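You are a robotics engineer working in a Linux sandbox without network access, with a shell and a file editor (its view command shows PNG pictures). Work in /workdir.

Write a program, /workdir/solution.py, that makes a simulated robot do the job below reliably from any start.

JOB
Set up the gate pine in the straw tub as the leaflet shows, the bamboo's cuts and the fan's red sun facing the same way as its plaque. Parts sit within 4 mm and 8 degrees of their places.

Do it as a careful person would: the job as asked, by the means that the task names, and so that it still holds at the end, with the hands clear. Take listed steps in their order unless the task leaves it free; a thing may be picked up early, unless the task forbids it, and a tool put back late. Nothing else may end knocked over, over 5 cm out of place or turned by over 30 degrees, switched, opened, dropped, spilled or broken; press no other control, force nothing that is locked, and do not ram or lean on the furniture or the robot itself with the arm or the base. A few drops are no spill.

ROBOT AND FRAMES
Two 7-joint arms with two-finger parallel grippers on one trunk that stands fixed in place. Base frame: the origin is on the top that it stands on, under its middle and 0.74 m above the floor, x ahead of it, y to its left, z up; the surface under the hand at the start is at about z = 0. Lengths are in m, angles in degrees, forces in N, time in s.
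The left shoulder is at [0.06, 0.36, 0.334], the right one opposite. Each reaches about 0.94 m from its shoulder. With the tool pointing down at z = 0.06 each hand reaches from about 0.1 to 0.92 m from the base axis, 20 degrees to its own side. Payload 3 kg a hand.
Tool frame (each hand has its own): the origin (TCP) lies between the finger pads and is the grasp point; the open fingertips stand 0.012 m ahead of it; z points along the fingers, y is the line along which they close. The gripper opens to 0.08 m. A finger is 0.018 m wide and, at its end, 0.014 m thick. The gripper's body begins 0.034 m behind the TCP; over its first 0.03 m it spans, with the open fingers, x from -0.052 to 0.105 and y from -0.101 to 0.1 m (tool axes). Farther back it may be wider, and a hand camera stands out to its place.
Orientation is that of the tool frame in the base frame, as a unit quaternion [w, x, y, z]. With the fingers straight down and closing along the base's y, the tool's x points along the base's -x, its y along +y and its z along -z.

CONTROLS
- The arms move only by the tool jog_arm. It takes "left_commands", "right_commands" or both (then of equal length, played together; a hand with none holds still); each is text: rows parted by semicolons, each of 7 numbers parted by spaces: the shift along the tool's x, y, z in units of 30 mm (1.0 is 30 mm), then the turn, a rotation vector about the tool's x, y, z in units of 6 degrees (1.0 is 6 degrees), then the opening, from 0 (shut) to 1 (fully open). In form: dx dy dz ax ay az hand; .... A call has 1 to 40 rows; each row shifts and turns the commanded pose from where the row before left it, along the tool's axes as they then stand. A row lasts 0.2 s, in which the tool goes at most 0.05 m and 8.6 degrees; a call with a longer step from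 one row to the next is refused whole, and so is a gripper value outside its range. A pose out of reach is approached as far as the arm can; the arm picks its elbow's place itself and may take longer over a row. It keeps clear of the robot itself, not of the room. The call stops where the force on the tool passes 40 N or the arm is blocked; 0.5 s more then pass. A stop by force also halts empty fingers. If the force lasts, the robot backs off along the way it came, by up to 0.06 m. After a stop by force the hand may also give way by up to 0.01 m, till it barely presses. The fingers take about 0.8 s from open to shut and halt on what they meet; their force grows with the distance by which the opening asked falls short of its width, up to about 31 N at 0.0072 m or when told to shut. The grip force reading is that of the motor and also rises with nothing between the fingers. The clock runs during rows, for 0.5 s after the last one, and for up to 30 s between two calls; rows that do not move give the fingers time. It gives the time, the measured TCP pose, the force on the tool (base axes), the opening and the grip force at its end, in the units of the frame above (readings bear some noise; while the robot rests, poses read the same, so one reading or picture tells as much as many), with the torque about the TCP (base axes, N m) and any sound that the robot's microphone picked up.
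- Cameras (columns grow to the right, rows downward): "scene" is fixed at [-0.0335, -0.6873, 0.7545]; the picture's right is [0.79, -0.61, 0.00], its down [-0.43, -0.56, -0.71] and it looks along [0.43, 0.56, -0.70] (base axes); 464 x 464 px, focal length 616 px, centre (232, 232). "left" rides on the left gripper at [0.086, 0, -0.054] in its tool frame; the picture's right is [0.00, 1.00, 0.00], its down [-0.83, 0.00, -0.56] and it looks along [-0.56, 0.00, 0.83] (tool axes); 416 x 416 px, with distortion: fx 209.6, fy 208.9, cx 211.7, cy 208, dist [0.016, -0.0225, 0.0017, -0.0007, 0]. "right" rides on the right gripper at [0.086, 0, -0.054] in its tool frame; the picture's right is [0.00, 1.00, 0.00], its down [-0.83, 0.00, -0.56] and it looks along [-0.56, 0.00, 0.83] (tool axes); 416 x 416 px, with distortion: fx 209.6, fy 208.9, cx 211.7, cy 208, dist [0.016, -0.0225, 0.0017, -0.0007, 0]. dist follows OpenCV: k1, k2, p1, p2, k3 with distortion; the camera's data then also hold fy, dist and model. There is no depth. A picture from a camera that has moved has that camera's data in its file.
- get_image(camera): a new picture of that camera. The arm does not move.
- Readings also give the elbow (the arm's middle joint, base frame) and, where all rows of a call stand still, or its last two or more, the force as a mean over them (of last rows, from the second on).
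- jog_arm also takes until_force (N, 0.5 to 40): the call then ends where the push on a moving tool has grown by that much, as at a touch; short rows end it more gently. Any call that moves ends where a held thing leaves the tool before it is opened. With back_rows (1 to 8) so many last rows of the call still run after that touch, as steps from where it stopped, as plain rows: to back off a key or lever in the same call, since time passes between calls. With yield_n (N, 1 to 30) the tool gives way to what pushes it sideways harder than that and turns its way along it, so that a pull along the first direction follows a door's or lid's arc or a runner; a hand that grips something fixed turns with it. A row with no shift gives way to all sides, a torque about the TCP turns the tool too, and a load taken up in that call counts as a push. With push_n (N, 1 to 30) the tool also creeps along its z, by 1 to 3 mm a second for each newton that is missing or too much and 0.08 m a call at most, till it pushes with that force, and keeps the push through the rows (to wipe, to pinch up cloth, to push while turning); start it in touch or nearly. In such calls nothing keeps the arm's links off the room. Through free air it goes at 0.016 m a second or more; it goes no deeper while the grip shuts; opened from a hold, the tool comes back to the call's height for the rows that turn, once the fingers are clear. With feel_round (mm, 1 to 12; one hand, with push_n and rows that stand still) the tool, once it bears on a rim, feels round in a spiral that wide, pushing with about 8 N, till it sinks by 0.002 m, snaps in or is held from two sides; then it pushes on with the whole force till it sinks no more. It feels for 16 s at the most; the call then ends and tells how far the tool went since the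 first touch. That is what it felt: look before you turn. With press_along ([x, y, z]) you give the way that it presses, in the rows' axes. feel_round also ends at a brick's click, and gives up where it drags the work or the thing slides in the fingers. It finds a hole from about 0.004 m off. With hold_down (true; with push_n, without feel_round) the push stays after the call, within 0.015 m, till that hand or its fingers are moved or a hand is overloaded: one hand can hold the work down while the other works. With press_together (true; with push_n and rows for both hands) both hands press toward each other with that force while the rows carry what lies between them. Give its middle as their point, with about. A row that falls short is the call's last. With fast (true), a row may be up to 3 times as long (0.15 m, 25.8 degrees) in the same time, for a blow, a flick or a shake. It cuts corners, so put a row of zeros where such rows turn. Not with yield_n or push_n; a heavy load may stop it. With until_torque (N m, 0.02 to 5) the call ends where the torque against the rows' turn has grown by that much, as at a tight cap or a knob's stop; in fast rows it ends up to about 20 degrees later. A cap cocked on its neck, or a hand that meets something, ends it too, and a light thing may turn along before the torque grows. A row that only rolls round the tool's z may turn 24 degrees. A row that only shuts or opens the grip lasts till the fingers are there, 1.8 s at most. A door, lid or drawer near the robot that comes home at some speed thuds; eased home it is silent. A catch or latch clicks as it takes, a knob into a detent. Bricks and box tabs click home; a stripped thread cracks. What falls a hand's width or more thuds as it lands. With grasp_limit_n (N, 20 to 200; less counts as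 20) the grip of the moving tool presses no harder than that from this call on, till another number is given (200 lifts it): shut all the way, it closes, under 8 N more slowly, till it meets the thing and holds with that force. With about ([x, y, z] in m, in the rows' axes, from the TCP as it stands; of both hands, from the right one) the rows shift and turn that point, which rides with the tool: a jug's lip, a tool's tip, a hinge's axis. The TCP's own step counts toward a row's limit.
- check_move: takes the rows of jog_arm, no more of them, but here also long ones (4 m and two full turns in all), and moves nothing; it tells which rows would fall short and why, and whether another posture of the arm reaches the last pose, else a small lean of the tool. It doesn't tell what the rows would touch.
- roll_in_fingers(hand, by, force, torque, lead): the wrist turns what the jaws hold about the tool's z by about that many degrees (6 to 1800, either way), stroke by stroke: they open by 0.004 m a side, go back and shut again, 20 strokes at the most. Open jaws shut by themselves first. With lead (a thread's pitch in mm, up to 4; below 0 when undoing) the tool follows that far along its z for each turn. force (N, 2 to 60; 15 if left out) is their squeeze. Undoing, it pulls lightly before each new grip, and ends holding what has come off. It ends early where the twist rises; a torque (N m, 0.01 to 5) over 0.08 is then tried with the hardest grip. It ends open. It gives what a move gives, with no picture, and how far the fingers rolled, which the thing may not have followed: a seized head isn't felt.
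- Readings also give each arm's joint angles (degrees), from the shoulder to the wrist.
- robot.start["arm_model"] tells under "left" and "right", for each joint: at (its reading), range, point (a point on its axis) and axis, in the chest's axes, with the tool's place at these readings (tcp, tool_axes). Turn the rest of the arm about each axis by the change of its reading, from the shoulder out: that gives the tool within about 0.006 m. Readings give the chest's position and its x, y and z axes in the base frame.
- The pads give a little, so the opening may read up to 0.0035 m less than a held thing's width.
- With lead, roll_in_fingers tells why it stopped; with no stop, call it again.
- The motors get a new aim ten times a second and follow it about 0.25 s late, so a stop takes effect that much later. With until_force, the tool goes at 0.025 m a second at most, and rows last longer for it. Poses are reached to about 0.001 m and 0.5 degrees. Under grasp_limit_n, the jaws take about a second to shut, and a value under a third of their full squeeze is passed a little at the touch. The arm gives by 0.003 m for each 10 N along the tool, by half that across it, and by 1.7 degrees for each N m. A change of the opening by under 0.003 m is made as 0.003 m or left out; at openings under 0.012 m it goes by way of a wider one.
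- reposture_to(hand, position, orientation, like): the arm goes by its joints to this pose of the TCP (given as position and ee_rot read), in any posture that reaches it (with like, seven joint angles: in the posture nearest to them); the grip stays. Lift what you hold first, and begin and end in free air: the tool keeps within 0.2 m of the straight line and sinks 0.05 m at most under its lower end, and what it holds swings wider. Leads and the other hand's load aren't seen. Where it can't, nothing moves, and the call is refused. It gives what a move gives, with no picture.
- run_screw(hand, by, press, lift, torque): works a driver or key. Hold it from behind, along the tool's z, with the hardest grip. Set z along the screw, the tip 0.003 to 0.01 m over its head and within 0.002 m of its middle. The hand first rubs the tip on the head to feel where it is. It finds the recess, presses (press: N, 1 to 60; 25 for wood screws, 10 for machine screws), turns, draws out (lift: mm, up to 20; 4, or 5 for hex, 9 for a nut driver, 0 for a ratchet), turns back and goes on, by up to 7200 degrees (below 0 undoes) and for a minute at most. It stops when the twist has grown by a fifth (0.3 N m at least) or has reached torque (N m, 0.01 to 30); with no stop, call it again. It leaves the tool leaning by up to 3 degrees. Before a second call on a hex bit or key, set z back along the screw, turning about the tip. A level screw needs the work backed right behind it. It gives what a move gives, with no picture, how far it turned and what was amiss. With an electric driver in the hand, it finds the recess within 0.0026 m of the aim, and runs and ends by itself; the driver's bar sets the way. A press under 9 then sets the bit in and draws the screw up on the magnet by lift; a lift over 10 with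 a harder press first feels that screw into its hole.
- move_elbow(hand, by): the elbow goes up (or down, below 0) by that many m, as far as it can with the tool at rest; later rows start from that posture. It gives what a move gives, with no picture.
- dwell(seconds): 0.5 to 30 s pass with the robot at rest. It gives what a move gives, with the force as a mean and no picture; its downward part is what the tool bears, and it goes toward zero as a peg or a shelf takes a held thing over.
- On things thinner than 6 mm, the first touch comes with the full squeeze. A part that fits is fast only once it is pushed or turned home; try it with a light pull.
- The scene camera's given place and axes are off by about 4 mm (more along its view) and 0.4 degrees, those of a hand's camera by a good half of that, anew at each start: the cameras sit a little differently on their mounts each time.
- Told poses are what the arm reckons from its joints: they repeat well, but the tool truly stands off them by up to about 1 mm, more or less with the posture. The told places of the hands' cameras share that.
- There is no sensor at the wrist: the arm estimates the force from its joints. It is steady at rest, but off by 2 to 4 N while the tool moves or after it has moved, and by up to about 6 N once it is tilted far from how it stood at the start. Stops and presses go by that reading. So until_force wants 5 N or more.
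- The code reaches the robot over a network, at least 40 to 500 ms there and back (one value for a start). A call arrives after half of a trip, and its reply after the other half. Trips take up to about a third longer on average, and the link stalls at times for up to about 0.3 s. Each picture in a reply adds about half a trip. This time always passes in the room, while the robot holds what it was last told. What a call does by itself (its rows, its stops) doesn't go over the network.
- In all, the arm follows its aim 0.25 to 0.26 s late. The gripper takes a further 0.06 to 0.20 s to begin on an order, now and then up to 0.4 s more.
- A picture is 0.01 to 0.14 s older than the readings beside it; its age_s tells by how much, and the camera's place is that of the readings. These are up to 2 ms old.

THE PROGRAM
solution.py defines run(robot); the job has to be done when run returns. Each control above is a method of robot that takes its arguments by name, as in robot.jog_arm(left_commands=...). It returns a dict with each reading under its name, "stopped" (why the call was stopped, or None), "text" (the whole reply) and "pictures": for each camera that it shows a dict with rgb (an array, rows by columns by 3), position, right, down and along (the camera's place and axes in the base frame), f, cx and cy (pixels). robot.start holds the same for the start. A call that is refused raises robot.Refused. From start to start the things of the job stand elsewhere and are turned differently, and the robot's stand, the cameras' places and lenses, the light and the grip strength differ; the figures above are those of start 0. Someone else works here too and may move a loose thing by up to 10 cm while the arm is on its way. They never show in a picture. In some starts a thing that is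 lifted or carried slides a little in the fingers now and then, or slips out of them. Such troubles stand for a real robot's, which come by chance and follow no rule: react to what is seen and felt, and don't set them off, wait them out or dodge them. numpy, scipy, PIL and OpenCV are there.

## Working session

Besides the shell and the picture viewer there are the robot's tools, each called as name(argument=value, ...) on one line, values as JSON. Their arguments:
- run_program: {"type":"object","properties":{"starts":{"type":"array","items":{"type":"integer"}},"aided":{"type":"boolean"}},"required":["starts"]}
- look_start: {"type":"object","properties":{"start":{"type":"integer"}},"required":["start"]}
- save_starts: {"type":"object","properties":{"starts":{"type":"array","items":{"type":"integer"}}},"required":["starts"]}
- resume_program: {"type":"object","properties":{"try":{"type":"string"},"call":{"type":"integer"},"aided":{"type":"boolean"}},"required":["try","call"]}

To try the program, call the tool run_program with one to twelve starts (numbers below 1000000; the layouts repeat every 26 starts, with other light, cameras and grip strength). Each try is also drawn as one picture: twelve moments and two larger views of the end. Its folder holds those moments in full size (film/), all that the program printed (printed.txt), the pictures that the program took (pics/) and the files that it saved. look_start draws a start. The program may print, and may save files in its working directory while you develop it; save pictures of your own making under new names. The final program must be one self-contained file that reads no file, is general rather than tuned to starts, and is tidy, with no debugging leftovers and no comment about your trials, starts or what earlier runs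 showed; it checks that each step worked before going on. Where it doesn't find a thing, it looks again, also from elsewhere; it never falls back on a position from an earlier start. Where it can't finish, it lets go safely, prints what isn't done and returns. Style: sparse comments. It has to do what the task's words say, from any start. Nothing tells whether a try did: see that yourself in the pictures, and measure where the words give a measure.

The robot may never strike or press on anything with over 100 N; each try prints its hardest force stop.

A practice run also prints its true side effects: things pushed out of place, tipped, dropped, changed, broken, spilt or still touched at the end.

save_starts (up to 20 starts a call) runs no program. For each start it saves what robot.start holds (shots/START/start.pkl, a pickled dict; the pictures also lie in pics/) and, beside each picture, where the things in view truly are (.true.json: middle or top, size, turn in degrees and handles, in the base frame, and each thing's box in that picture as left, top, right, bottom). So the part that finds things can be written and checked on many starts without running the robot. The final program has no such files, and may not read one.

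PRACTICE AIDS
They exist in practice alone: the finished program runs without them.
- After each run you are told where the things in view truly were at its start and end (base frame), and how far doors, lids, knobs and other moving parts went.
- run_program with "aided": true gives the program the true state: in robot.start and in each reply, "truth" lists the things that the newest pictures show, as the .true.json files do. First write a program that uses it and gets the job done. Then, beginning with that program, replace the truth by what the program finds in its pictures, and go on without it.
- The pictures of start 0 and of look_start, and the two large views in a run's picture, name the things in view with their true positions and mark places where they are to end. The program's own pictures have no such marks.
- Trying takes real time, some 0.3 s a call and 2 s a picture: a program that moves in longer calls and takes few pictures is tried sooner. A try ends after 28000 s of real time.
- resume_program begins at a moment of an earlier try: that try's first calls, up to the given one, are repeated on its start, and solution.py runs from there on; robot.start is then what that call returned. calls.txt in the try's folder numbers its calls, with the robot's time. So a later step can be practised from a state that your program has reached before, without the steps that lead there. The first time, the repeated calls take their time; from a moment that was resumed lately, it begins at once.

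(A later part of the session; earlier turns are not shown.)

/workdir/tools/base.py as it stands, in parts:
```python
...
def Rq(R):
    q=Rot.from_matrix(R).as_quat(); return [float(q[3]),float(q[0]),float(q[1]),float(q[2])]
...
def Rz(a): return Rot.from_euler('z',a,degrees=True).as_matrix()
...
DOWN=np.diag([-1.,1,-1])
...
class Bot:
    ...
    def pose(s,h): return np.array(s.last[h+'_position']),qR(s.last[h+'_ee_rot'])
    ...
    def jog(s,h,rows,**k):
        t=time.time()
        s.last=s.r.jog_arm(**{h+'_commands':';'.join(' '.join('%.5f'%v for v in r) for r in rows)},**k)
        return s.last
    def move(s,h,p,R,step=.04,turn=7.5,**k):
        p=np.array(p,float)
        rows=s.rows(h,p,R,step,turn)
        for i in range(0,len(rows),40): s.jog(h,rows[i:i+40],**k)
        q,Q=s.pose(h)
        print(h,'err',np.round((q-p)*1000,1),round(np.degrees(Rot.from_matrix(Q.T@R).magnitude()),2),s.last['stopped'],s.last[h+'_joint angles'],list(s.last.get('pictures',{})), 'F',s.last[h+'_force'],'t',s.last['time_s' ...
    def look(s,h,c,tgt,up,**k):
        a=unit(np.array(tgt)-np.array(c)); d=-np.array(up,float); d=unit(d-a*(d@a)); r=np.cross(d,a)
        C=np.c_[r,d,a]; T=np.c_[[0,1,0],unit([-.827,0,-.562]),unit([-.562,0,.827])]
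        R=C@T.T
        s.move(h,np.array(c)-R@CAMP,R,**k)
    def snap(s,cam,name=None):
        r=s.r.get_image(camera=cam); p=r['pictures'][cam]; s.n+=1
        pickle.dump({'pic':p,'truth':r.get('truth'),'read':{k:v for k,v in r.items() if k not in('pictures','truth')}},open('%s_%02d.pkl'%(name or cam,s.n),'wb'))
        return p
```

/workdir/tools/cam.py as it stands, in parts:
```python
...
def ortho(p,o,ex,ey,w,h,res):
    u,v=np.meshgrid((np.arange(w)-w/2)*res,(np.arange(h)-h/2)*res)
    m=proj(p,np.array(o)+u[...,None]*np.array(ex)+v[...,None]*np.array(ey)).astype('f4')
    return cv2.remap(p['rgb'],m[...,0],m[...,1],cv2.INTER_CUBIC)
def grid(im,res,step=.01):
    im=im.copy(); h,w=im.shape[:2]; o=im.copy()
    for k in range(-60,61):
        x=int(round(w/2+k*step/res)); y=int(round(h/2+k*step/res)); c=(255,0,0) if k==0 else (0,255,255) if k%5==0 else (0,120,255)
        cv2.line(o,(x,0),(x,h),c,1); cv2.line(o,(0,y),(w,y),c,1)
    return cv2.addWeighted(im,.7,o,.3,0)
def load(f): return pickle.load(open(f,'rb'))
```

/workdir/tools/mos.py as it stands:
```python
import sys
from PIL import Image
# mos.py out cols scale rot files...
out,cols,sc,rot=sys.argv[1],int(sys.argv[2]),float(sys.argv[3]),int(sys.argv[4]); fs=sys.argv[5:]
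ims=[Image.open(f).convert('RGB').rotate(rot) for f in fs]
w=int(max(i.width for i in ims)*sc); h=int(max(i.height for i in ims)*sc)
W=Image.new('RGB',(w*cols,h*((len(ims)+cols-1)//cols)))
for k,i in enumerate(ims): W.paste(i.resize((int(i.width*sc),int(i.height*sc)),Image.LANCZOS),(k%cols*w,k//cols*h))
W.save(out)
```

View /workdir/view/a.png

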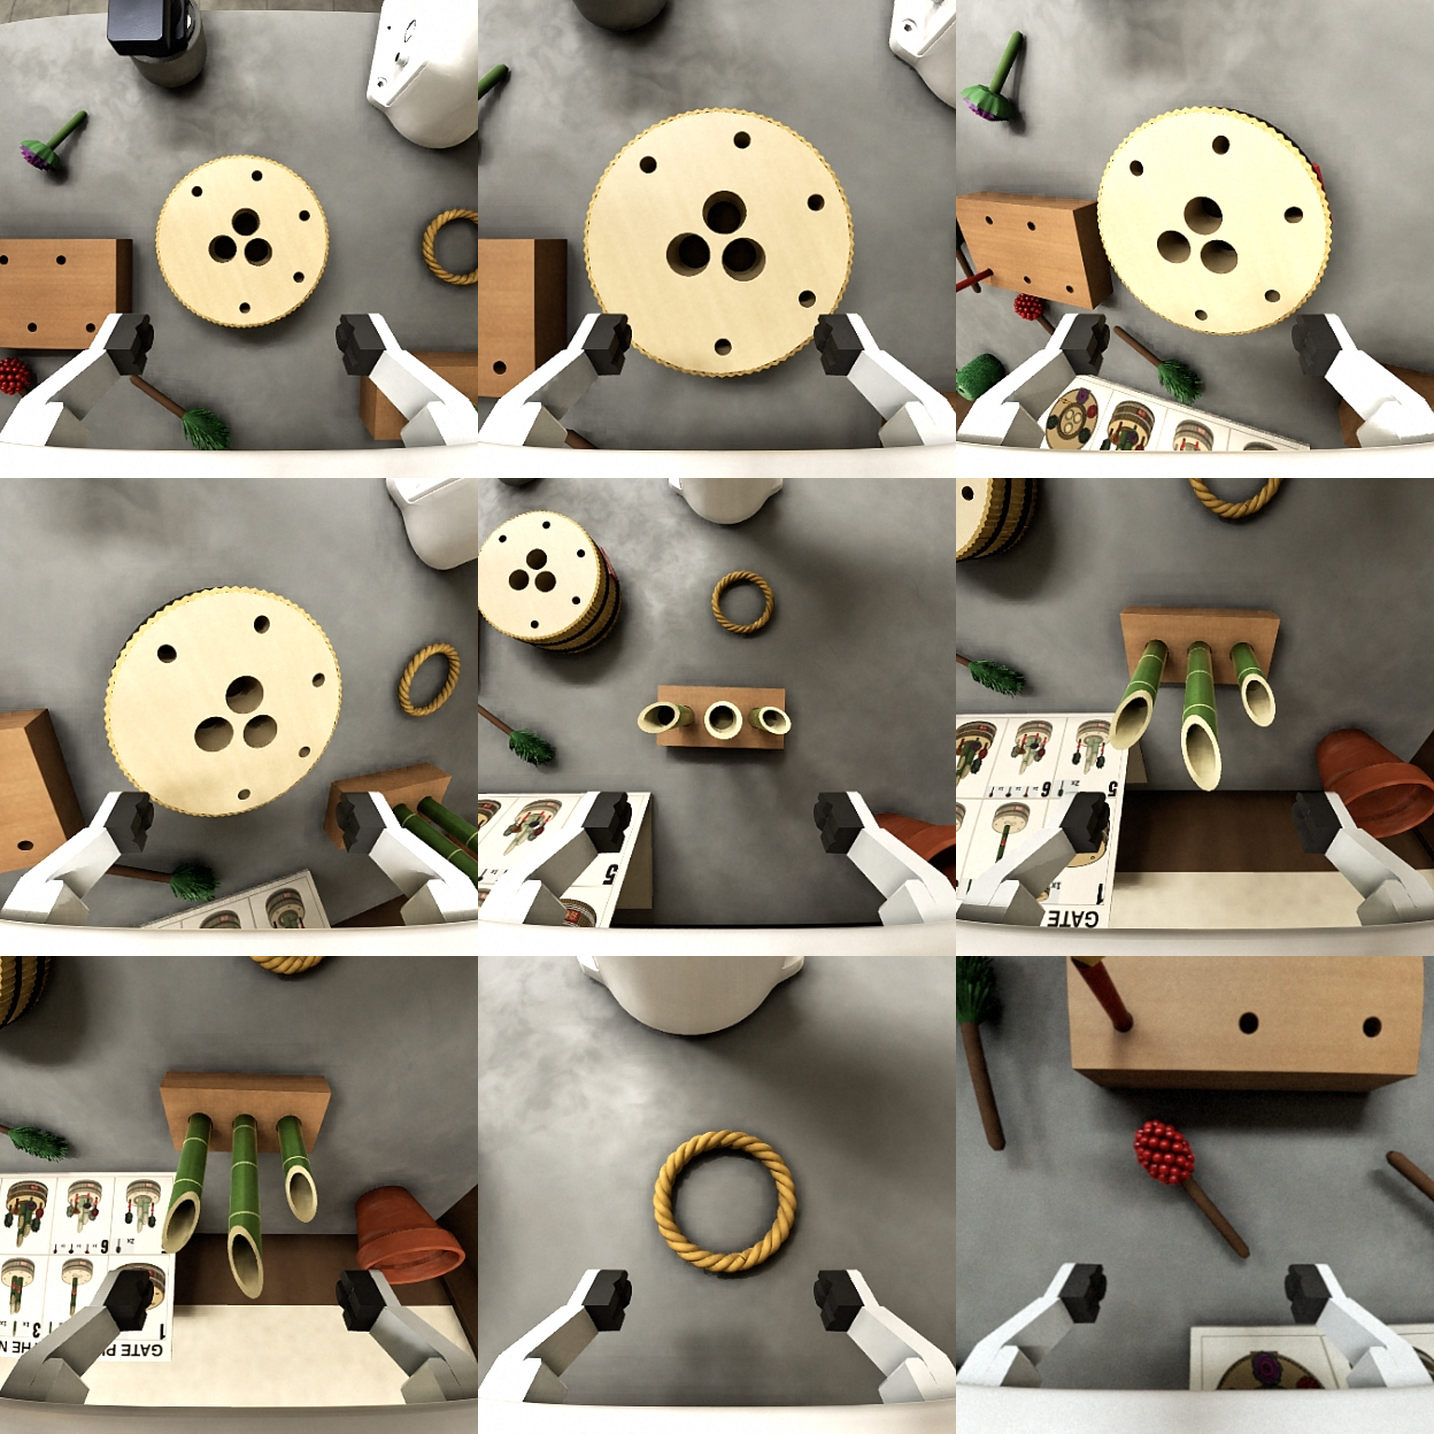

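```bash
cd /workdir; cat > /tmp/m.py <<'E'
import sys; sys.path.insert(0,'tools')
from cam import *
from PIL import Image
ims=[]
fs=sorted(glob.glob('runs/005_start1/hand*.pkl'))
print(load(fs[0])['read'])
for f,ex,off in zip(fs,([1,0,0],[1,0,0],[1,0,0]),(0,0.03,0.03)):
    d=load(f); p=d['pic']; t=np.array([.45,-.1,.35])
    ims.append(grid(ortho(p,t+[0,off,.15],ex,[0,0,-1],500,700,.0005),.0005))
top=np.hstack(ims); ims=[]
R='runs/005_start1/'
for pat,c,yaw in (('berry*',[.461,-.178,.018],-51),('pine*',[.355,-.328,.019],-82),('orna*',[.123,-.139,.014],52),('ring*',[.264,.388,.007],0)):
    p=load(sorted(glob.glob(R+pat))[0])['pic']; a=np.radians(yaw); ax=np.array([np.sin(a),-np.cos(a),0])
    w=240 if pat!='ring*' else 380
    ims.append(grid(ortho(p,c,np.cross(ax,[0,0,1]),-ax,w,560,.0003),.0003))
p=load(sorted(glob.glob(R+'fan*'))[1])['pic']; a=np.radians(-115)
ims.append(grid(ortho(p,[.36,-.22,.07],[np.cos(a),np.sin(a),0],[0,0,-1],240,560,.0003),.0003))
p=load(sorted(glob.glob(R+'pole*'))[2])['pic']; a=np.radians(-56)
ims.append(grid(ortho(p,[.452,.352,.2],[0,-1,0],[0,0,-1],160,560,.0003),.0003))
Image.fromarray(np.vstack([top,np.hstack(ims)])).save('view/a.png')
E
python3 /tmp/m.py
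```

```text
{'stopped': None, 'text': 'taken', 'taken': ''}
```

View /workdir/view/a.png

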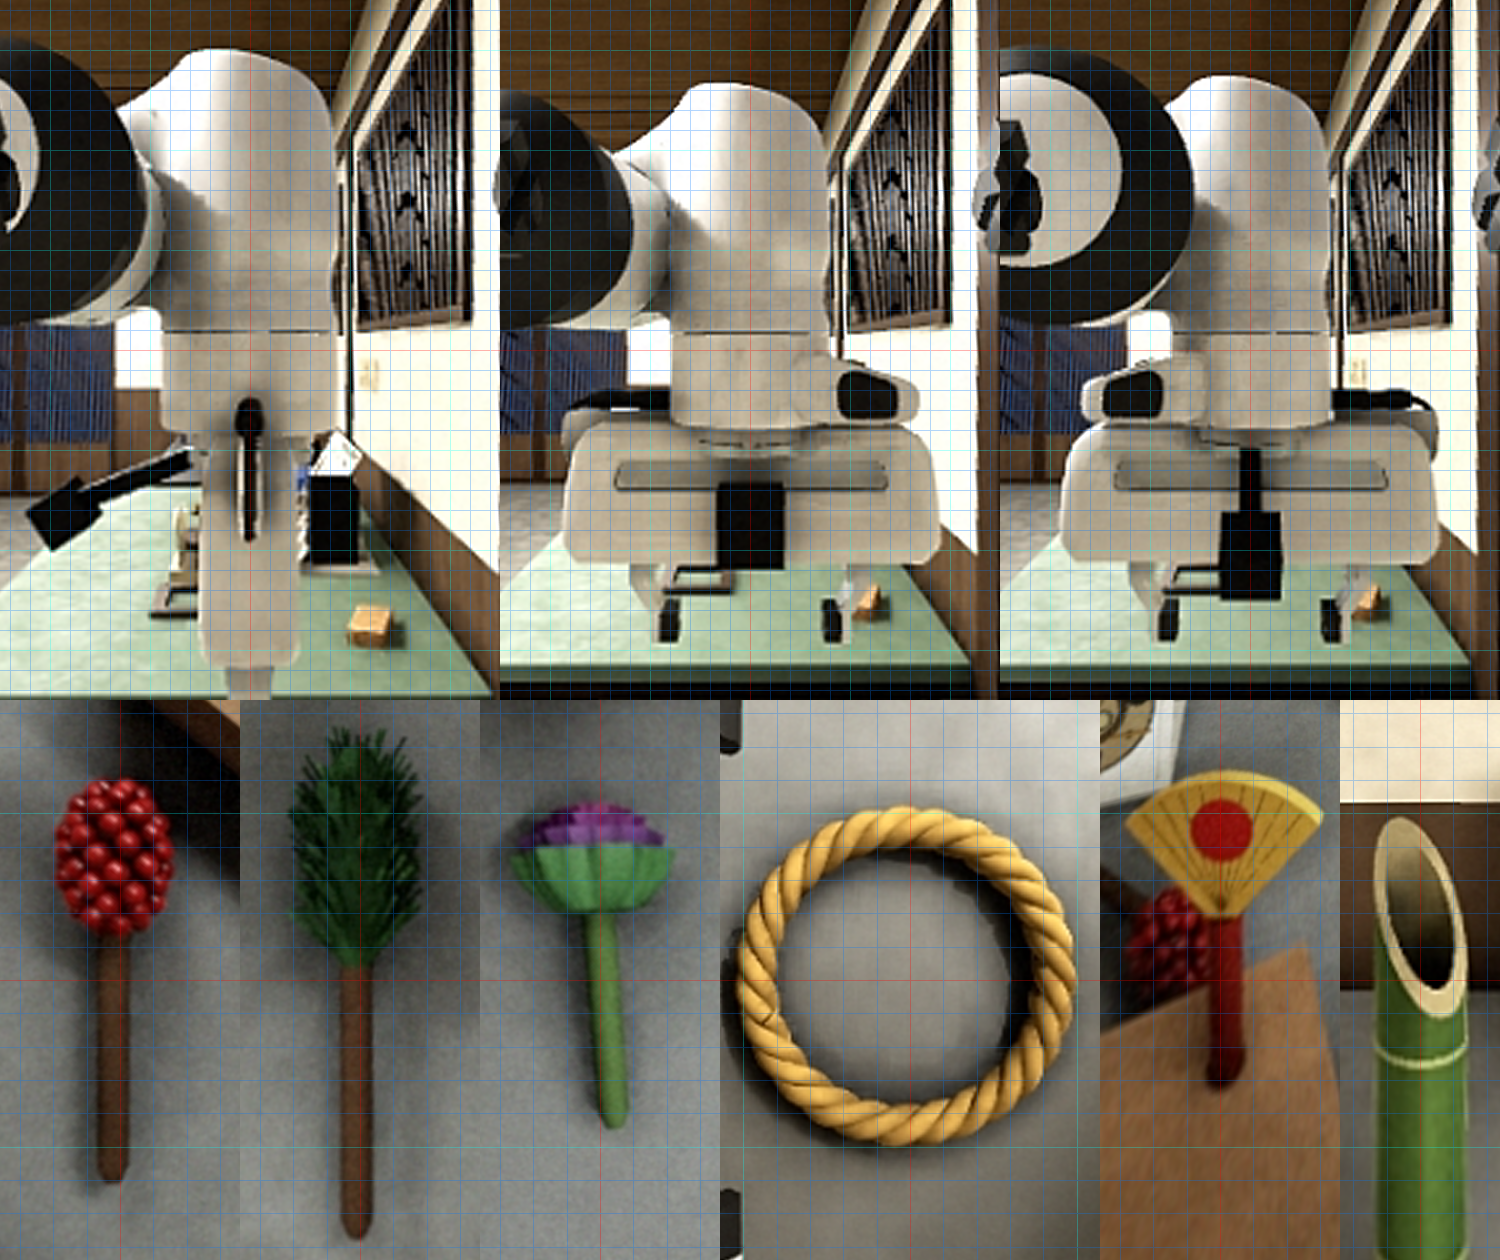

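```bash
cd /workdir; mkdir -p src
cat > src/kin.py <<'E'
import numpy as np
def rot(axis, a):
    """Rotation matrices about x, y or z (0, 1, 2) by the angles a."""
    a = np.asarray(a, float)
    i, j = (axis + 1) % 3, (axis + 2) % 3
    R = np.zeros(a.shape + (3, 3))
    R[..., axis, axis] = 1
    R[..., i, i] = R[..., j, j] = np.cos(a)
    R[..., j, i] = np.sin(a)
    R[..., i, j] = -R[..., j, i]
    return R
OFF=np.array([[0,0,0],[0,0,0],[0,0,0],[.0825,0,.316],[-.0825,0,.384],[0,0,0],[-.088,0,0]])
def fk(q,s,base):
    q=np.asarray(q); R=np.broadcast_to(np.eye(3),q.shape[:-1]+(3,3)); p=np.broadcast_to(base,q.shape[:-1]+(3,))
    P=[];A=[]
    for k in range(7):
        p=p+R@OFF[k]; R=R@(rot(1,q[...,k]) if k%2 else rot(2,s*q[...,k]))
        P.append(p);A.append(R[...,1] if k%2 else s*R[...,2])
    return p+.207*R[...,2],R,np.stack(P,-2),np.stack(A,-2)
E
cat tools/base.py src/kin.py > solution.py; cat >> solution.py <<'E'

def run(robot):
    b=Bot(robot)
    S={'left':-1,'right':1}; B={h:np.array([.06,-.36*S[h],.334]) for h in S}
    def Q(h): return np.radians(b.last[h+'_joint angles'])
    def chk(h):
        p,R,_,_=fk(Q(h),S[h],B[h]); p0,R0=b.pose(h)
        return np.round((p-p0)*1e3,1),np.degrees(Rot.from_matrix(R.T@R0).as_rotvec()).round(2)
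    def rep(h,q):
        p,R,_,_=fk(np.radians(q),S[h],B[h]); t=b.last['time_s']; w=time.time()
        try:
            b.last=robot.reposture_to(hand=h,position=p.tolist(),orientation=Rq(R),like=list(q))
            print('rep',q,'->',b.last[h+'_joint angles'],p.round(3),np.round((b.pose(h)[0]-p)*1e3,1),chk(h),'dt %.1f'%(b.last['time_s']-t),b.last['stopped'],'%.1f'%(time.time()-w))
        except robot.Refused as e: print('refused',q,e)
    def sim(h,p,R,n=30):
        q=Q(h); p0,R0=b.pose(h); rv=Rot.from_matrix(R@R0.T).as_rotvec()
        for i in range(1,n+1):
            for _ in range(2):
                pp,RR,P,A=fk(q,S[h],B[h]); J=np.r_[np.cross(A,pp-P).T,A.T]
                e=np.r_[p0+(p-p0)*i/n-pp,Rot.from_matrix(Rot.from_rotvec(rv*i/n).as_matrix()@R0@RR.T).as_rotvec()]
                q=q+np.linalg.pinv(J)@e
        print('sim',np.degrees(q).round(1))
    print(chk('left'),chk('right'))
    rep('left',[0,-30,0,120,0,90,0])
    print(b.last['text'])
    rep('right',[0,-30,0,120,0,90,0])
    rep('right',[-40,-40,60,120,40,80,0])
    rep('right',[-42,-42,62,120,40,80,0])
    rep('right',[40,-30,-40,120,-90,60,-100])
    rep('right',[40,-30,-40,120,90,100,60])
    for d,r in (([0,0,-.15],0),([.1,0.1,0],0),([0,-.1,.1],30),([0,0,.0],-30)):
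        p,R=b.pose('right'); p=p+d; R=Rz(r)@R; sim('right',p,R); b.move('right',p,R,step=.02)
    for i in range(4):
        b.jog('right',[[0,0,0,0,0,0,1]]); print(b.pose('right')[0],b.last['right_force'])
    for i in range(4):
        b.jog('right',[[0.01,0,0,0,0,0,1]]); print(b.pose('right')[0])
    r=robot.check_move(right_commands='0 0 30 0 0 0 1'); print(r)
    rep('right',[0,-30,0,120,0,90,0])
    # walls and post
    b.move('left',[.45,.35,.5],DOWN); b.snap('left','room')
    b.look('left',[.25,.15,.45],[.0,.0,.1],[-1,0,1]); b.snap('left','room')
    b.look('left',[.15,.15,.35],[.0,.0,.05],[-1,0,1]); b.snap('left','room')
    b.snap('scene','room')
    rep('left',[0,-30,0,120,0,90,0])
    # hands facing each other
    RL=np.c_[[0,0,1.],[-1,0,0],[0,-1,0]]; RR=np.c_[[0,0,1.],[1,0,0],[0,1,0]]
    b.move('left',[.4,.15,.45],RL); b.move('right',[.4,-.15,.45],RR)
    b.move('left',[.4,.0,.45],RL)
    for y in (-.08,-.05,-.035,-.028):
        b.move('right',[.4,y,.45],RR,step=.01)
    print(b.last['text'])
    b.snap('scene','room'); b.snap('left','room')
    b.move('right',[.4,-.15,.45],RR)
    b.move('right',[.4,-.15,.45],RR@Rz(-90))
    for y in (-.05,-.02,0.0):
        b.move('right',[.4,y,.45],RR@Rz(-90),step=.01)
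    print(b.last['text'])
E
```

```text
(no output)
```

run_program(starts=[4])

```text
start 4: the program ran to its end; ended at 67 s after 42 calls; force stops 0; side effects: none; picture: runs/006_start4/film.png
truly, at the start (base frame, m): straw tub middle [0.356, 0.016, 0.038], turned -102.0 degrees; tall bamboo pole middle [0.394, 0.246, 0.125], turned -67.0 degrees; medium bamboo pole middle [0.383, 0.192, 0.108], turned -142.0 degrees; short bamboo pole middle [0.405, 0.3, 0.09], turned -82.0 degrees; straw rope ring middle [0.13, 0.106, 0.007], turned -10.0 degrees; pine sprig middle [0.153, -0.051, 0.019], turned 17.0 degrees; pine sprig middle [0.461, -0.142, 0.019], turned 122.0 degrees; berry sprig middle [0.195, -0.393, 0.04], turned -53.0 degrees; ornamental cabbage middle [0.486, -0.268, 0.014], turned -117.0 degrees; gold fan middle [0.307, -0.338, 0.069], turned -113.0 degrees; leaflet middle [0.666, -0.004, 0.133], turned -86.0 degrees; pole stand middle [0.394, 0.246, 0.02], turned -102.0 degrees; clay flower pot middle [0.66, 0.53, 0.07], turned -90.0 degrees; twine ball middle [0.66, -0.51, 0.035], turned -90.0 degrees
truly, at the end (base frame, m): straw tub middle [0.356, 0.016, 0.038], turned -102.0 degrees; tall bamboo pole middle [0.394, 0.246, 0.125], turned -67.0 degrees; medium bamboo pole middle [0.383, 0.192, 0.108], turned -142.0 degrees; short bamboo pole middle [0.405, 0.3, 0.09], turned -82.0 degrees; straw rope ring middle [0.13, 0.106, 0.007], turned -10.0 degrees; pine sprig middle [0.153, -0.051, 0.019], turned 17.0 degrees; pine sprig middle [0.461, -0.142, 0.019], turned 122.0 degrees; berry sprig middle [0.195, -0.393, 0.04], turned -53.0 degrees; ornamental cabbage middle [0.486, -0.268, 0.014], turned -117.0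 degrees; gold fan middle [0.307, -0.338, 0.069], turned -113.0 degrees; leaflet middle [0.666, -0.004, 0.133], turned -86.0 degrees
0.7, 55.2] [] F [0.5, -0.8, -1.6] t 53.6
right err [0.8 0.5 0. ] 0.16 None [9.5, -28.4, 10.0, 152.6, 104.4, 77.4, 54.6] [] F [-0.4, -2.4, -1.4] t 54.9
right err [ 0.2 -0.4  0.6] 0.34 None [10.5, -27.2, 11.2, 151.6, 106.2, 76.6, 54.1] [] F [0.5, 0.2, -2.8] t 55.9
right err [-0.3 -0.2 -0.2] 0.46 None [11.0, -26.9, 12.1, 151.1, 106.8, 75.4, 54.0] [] F [1.8, -0.5, -2.7] t 56.8
time_s: 56.8
left_position: [0.3991, 0.0001, 0.4499]
left_ee_rot: [0.498, 0.501, -0.501, 0.5]
left_force: [-2.7, 1.6, 3.0]
left_ft_torque: [0.23, 0.32, 0.43]
left_gripper_width: 0.08
left_grasp_force: 0.1
left_joint angles: [12.1, -25.0, 15.5, 149.0, 110.4, 72.0, 53.4]
left_elbow: [-0.004, 0.3508, 0.654]
right_position: [0.3997, -0.0282, 0.4498]
right_ee_rot: [-0.502, 0.498, 0.502, 0.498]
right_force: [1.8, -0.5, -2.7]
right_ft_torque: [0.4, -0.39, 0.02]
right_gripper_width: 0.08
right_grasp_force: 0.0
right_joint angles: [11.0, -26.9, 12.1, 151.1, 106.8, 75.4, 54.0]
right_elbow: [-0.0132, -0.3569, 0.652]
right joints allow a turn about the tool's z of: [60.0, -260.0]
chest position: [0.0001, 0.0001, 0.3341]
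chest axes: [[1.0, 0.0, 0.0], [0.0, 1.0, 0.0], [0.0, 0.0, 1.0]]
right err [-1.5  0.2  0.3] 0.23 None [1.5, -32.6, -0.6, 156.4, 90.4, 88.7, 56.2] [] F [1.5, 1.2, -1.5] t 58.6
right err [0.6 0.3 0.3] 0.3 None [1.4, -32.2, -0.5, 156.1, 90.3, 88.7, -33.9] [] F [0.7, -1.3, -1.6] t 61.9
right err [-0.1 -0.1  0.2] 0.27 None [9.1, -28.5, 10.3, 152.7, 104.5, 77.8, -35.2] [] F [1.5, -0.7, -1.3] t 64.5
right err [0.2 0.1 0.1] 0.27 None [11.0, -26.3, 13.4, 150.6, 108.3, 74.5, -36.0] [] F [1.5, 0.2, -2.4] t 66.0
right err [-0.2  0.5  0. ] 0.36 None [12.1, -24.7, 15.4, 148.9, 110.4, 72.1, -37.0] [] F [1.9, -0.8, -1.1] t 67.0
time_s: 67.0
left_position: [0.3994, -0.0002, 0.4499]
left_ee_rot: [-0.498, -0.501, 0.502, -0.499]
left_force: [-2.8, 1.6, 3.0]
left_ft_torque: [0.25, 0.34, 0.39]
left_gripper_width: 0.08
left_grasp_force: 0.1
left_joint angles: [12.1, -24.9, 15.5, 148.9, 110.4, 72.0, 53.4]
left_elbow: [-0.004, 0.3508, 0.654]
right_position: [0.3998, 0.0005, 0.45]
right_ee_rot: [0.002, -0.002, 0.708, 0.706]
right_force: [1.9, -0.8, -1.1]
right_ft_torque: [0.21, -0.31, 0.16]
right_gripper_width: 0.08
right_grasp_force: 0.1
right_joint angles: [12.1, -24.7, 15.4, 148.9, 110.4, 72.1, -37.0]
right_elbow: [-0.0029, -0.351, 0.6541]
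right joints allow a turn about the tool's z of: [150.0, -170.0]
chest position: [0.0001, 0.0001, 0.3341]
chest axes: [[1.0, 0.0, 0.0], [0.0, 1.0, 0.0], [0.0, 0.0, 1.0]]
```

```bash
cd /workdir; grep -v -E "^(left|right)_|^chest" $(ls -d runs/* | tail -1)/printed.txt | cut -c1-420
```

```text
(array([-0.4,  0.2, -0. ]), array([-0.02,  0.02, -0.01])) (array([-0. , -0.4, -0.4]), array([-0.01, -0.1 , -0.06]))
rep [0, -30, 0, 120, 0, 90, 0] -> [0.3, -30.0, -0.2, 120.0, -0.2, 90.1, 0.0] [0.445 0.36  0.524] [-0.3  0.3  0.1] (array([-0. , -0.1, -0.2]), array([-0.01, -0.1 ,  0.1 ])) dt 1.9 None 0.5
time_s: 1.9
rep [0, -30, 0, 120, 0, 90, 0] -> [0.2, -30.2, -0.2, 120.2, 0.1, 89.7, -0.2] [ 0.445 -0.36   0.524] [-0.3  0.1 -0.2] (array([0.3, 0.1, 0.4]), array([-0.03, -0.04, -0.  ])) dt 1.7 None 0.5
rep [-40, -40, 60, 120, 40, 80, 0] -> [-37.2, -37.4, 59.0, 120.4, 37.4, 78.1, 2.0] [ 0.45  -0.054  0.431] [-0.5  0.4 -0.5] (array([-0. ,  0.1,  0.3]), array([0.01, 0.08, 0.03])) dt 2.4 None 0.6
rep [-42, -42, 62, 120, 40, 80, 0] -> [-39.3, -39.2, 61.1, 120.5, 37.3, 78.0, 2.1] [ 0.451 -0.053  0.423] [-0.3  0.   0.2] (array([-0. , -0.3, -0.4]), array([ 0.02, -0.1 , -0.13])) dt 0.9 None 0.4
rep [40, -30, -40, 120, -90, 60, -100] -> [37.4, -28.7, -38.5, 119.8, -88.6, 58.6, -100.0] [ 0.592 -0.562  0.616] [ 0.7 -0.3 -0.3] (array([ 0. ,  0. , -0.1]), array([ 0.1 ,  0.02, -0.04])) dt 3.8 None 1.0
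rep [40, -30, -40, 120, 90, 100, 60] -> [40.2, -29.9, -40.2, 119.9, 89.9, 100.2, 60.0] [ 0.441 -0.241  0.743] [-0.2  0.2 -0.3] (array([ 0.3, -0.1, -0.1]), array([-0.  ,  0.1 ,  0.03])) dt 5.2 None 1.2
sim [ 39.6 -25.8 -46.9 134.3  83.7 107.   41.9]
right err [ 0.3 -0.8  0.6] 0.24 None [39.0, -25.5, -46.5, 134.3, 84.0, 107.3, 41.8] [] F [0.7, 1.8, -1.4] t 18.2
sim [ 48.3  -2.3 -47.6 118.  100.7 109.9  40.6]
right err [ 0.7  0.3 -0.7] 0.24 None [47.4, -1.9, -46.9, 117.7, 100.7, 110.3, 40.7] [] F [0.0, 0.7, -2.2] t 20.4
sim [ 27.4  20.7 -44.3  87.2 124.  152.8  74.4]
right err [-0.5 -0.2  0. ] 0.47 None [26.7, 20.1, -43.2, 87.7, 123.0, 152.3, 74.1] [] F [-0.5, 0.3, -2.4] t 22.8
sim [ 38.1  -5.  -47.9 108.4 101.1 116.3  55.4]
right err [ 0.1 -0.1  0. ] 0.26 None [41.9, -5.0, -51.4, 108.2, 101.0, 116.3, 55.3] [] F [0.6, -1.0, -0.9] t 24.3
[ 0.5415 -0.2411  0.6932] [0.5, -1.4, -0.8]
[ 0.5416 -0.2411  0.6932] [0.4, -1.4, -0.7]
[ 0.5415 -0.2411  0.6932] [0.5, -1.3, -0.7]
[ 0.5415 -0.2411  0.6932] [0.5, -1.3, -0.7]
[ 0.5415 -0.2411  0.6932]
[ 0.5416 -0.2411  0.6932]
[ 0.5416 -0.2411  0.6932]
[ 0.5417 -0.2411  0.6939]
{'stopped': None, 'text': 'right hand would fall short: row 1 (row 1: the arm is stretched; short by 0.307 m and 0.0 degrees; no clear posture reaches the last pose from here)', 'right hand would fall short': 'row 1 (row 1: the arm is stretched; short by 0.307 m and 0.0 degrees; no clear posture reaches the last pose from here)', 'pictures': {}}
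rep [0, -30, 0, 120, 0, 90, 0] -> [0.3, -30.1, -0.2, 120.1, -0.1, 89.9, 0.0] [ 0.445 -0.36   0.524] [ 0.1 -0.2 -0. ] (array([-0.2,  0.4,  0. ]), array([ 0.  , -0.01,  0.01])) dt 3.4 None 0.8
left err [-0.1  0.3 -0.5] 0.5 None [0.6, -29.9, 0.5, 123.6, 0.5, 86.3, 1.3] [] F [-2.8, 1.5, -0.3] t 35.2
left err [-0.1  0.8  0. ] 0.13 None [12.5, -15.0, 9.9, 143.1, 43.5, 113.7, 17.9] [] F [-1.4, 0.5, 4.3] t 38.0
left err [ 0.7  0.2 -0.9] 0.33 None [16.6, -24.6, 15.5, 165.3, 53.9, 93.9, 9.3] [] F [-1.5, -0.7, 3.1] t 39.9
rep [0, -30, 0, 120, 0, 90, 0] -> [-0.4, -29.9, 0.2, 119.9, 0.4, 90.0, -0.4] [0.445 0.36  0.524] [ 0.2  0.3 -0.2] (array([ 0.4, -0.5,  0.4]), array([ 0.04,  0.12, -0.06])) dt 2.4 None 0.6
left err [ 0.7  0.5 -1.3] 0.16 None [1.1, -31.9, -0.4, 156.0, 90.2, 89.1, 56.0] [] F [-3.8, 1.3, 3.1] t 46.2
right err [-0.3 -0.5 -0.5] 0.0 None [1.7, -31.9, -1.0, 156.0, 90.0, 89.1, 55.9] [] F [-0.1, -0.7, -2.0] t 50.0
left err [-0.9 -0.1 -0.1] 0.36 None [12.1, -24.9, 15.5, 148.9, 110.3, 72.1, 53.4] [] F [-2.8, 1.6, 3.1] t 51.4
right err [-0.8  0.3 -0.5] 0.28 None [7.4, -30.4, 6.9, 154.5, 100.4, 80.7, 55.2] [] F [0.5, -0.8, -1.6] t 53.6
right err [0.8 0.5 0. ] 0.16 None [9.5, -28.4, 10.0, 152.6, 104.4, 77.4, 54.6] [] F [-0.4, -2.4, -1.4] t 54.9
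right err [ 0.2 -0.4  0.6] 0.34 None [10.5, -27.2, 11.2, 151.6, 106.2, 76.6, 54.1] [] F [0.5, 0.2, -2.8] t 55.9
right err [-0.3 -0.2 -0.2] 0.46 None [11.0, -26.9, 12.1, 151.1, 106.8, 75.4, 54.0] [] F [1.8, -0.5, -2.7] t 56.8
time_s: 56.8
right joints allow a turn about the tool's z of: [60.0, -260.0]
right err [-1.5  0.2  0.3] 0.23 None [1.5, -32.6, -0.6, 156.4, 90.4, 88.7, 56.2] [] F [1.5, 1.2, -1.5] t 58.6
right err [0.6 0.3 0.3] 0.3 None [1.4, -32.2, -0.5, 156.1, 90.3, 88.7, -33.9] [] F [0.7, -1.3, -1.6] t 61.9
right err [-0.1 -0.1  0.2] 0.27 None [9.1, -28.5, 10.3, 152.7, 104.5, 77.8, -35.2] [] F [1.5, -0.7, -1.3] t 64.5
right err [0.2 0.1 0.1] 0.27 None [11.0, -26.3, 13.4, 150.6, 108.3, 74.5, -36.0] [] F [1.5, 0.2, -2.4] t 66.0
right err [-0.2  0.5  0. ] 0.36 None [12.1, -24.7, 15.4, 148.9, 110.4, 72.1, -37.0] [] F [1.9, -0.8, -1.1] t 67.0
time_s: 67.0
right joints allow a turn about the tool's z of: [150.0, -170.0]
```

```bash
cd /workdir; cat > /tmp/m.py <<'E'
import sys; sys.path.insert(0,'tools')
from cam import *
from PIL import Image
fs=sorted(glob.glob('runs/006_start4/room*.pkl'))
P=[load(f)['pic'] for f in fs]
a=grid(ortho(P[0],[.5,.3,0],[0,-1,0],[-1,0,0],500,500,.002),.002,.05)
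b=grid(ortho(P[1],[0,0,.2],[0,-1,0],[0,0,-1],500,500,.001),.001,.02)
c=grid(ortho(P[2],[0,0,0.0],[0,-1,0],[-1,0,0],500,500,.001),.001,.02)
S=lambda s:load(f'shots/{s}/start.pkl')['pictures']['scene']
d=grid(ortho(S(15),[0,0,.2],[1,0,0],[0,0,-1],500,500,.001),.001,.02)
e=grid(ortho(S(13),[0,0,.2],[1,0,0],[0,0,-1],500,500,.001),.001,.02)
f=grid(ortho(S(12),[0,0,.0],[0,-1,0],[-1,0,0],500,500,.002),.002,.05)
Image.fromarray(np.vstack([np.hstack([a,b,c]),np.hstack([d,e,f])])).save('view/a.png')
E
python3 /tmp/m.py
```

```text
(no output)
```

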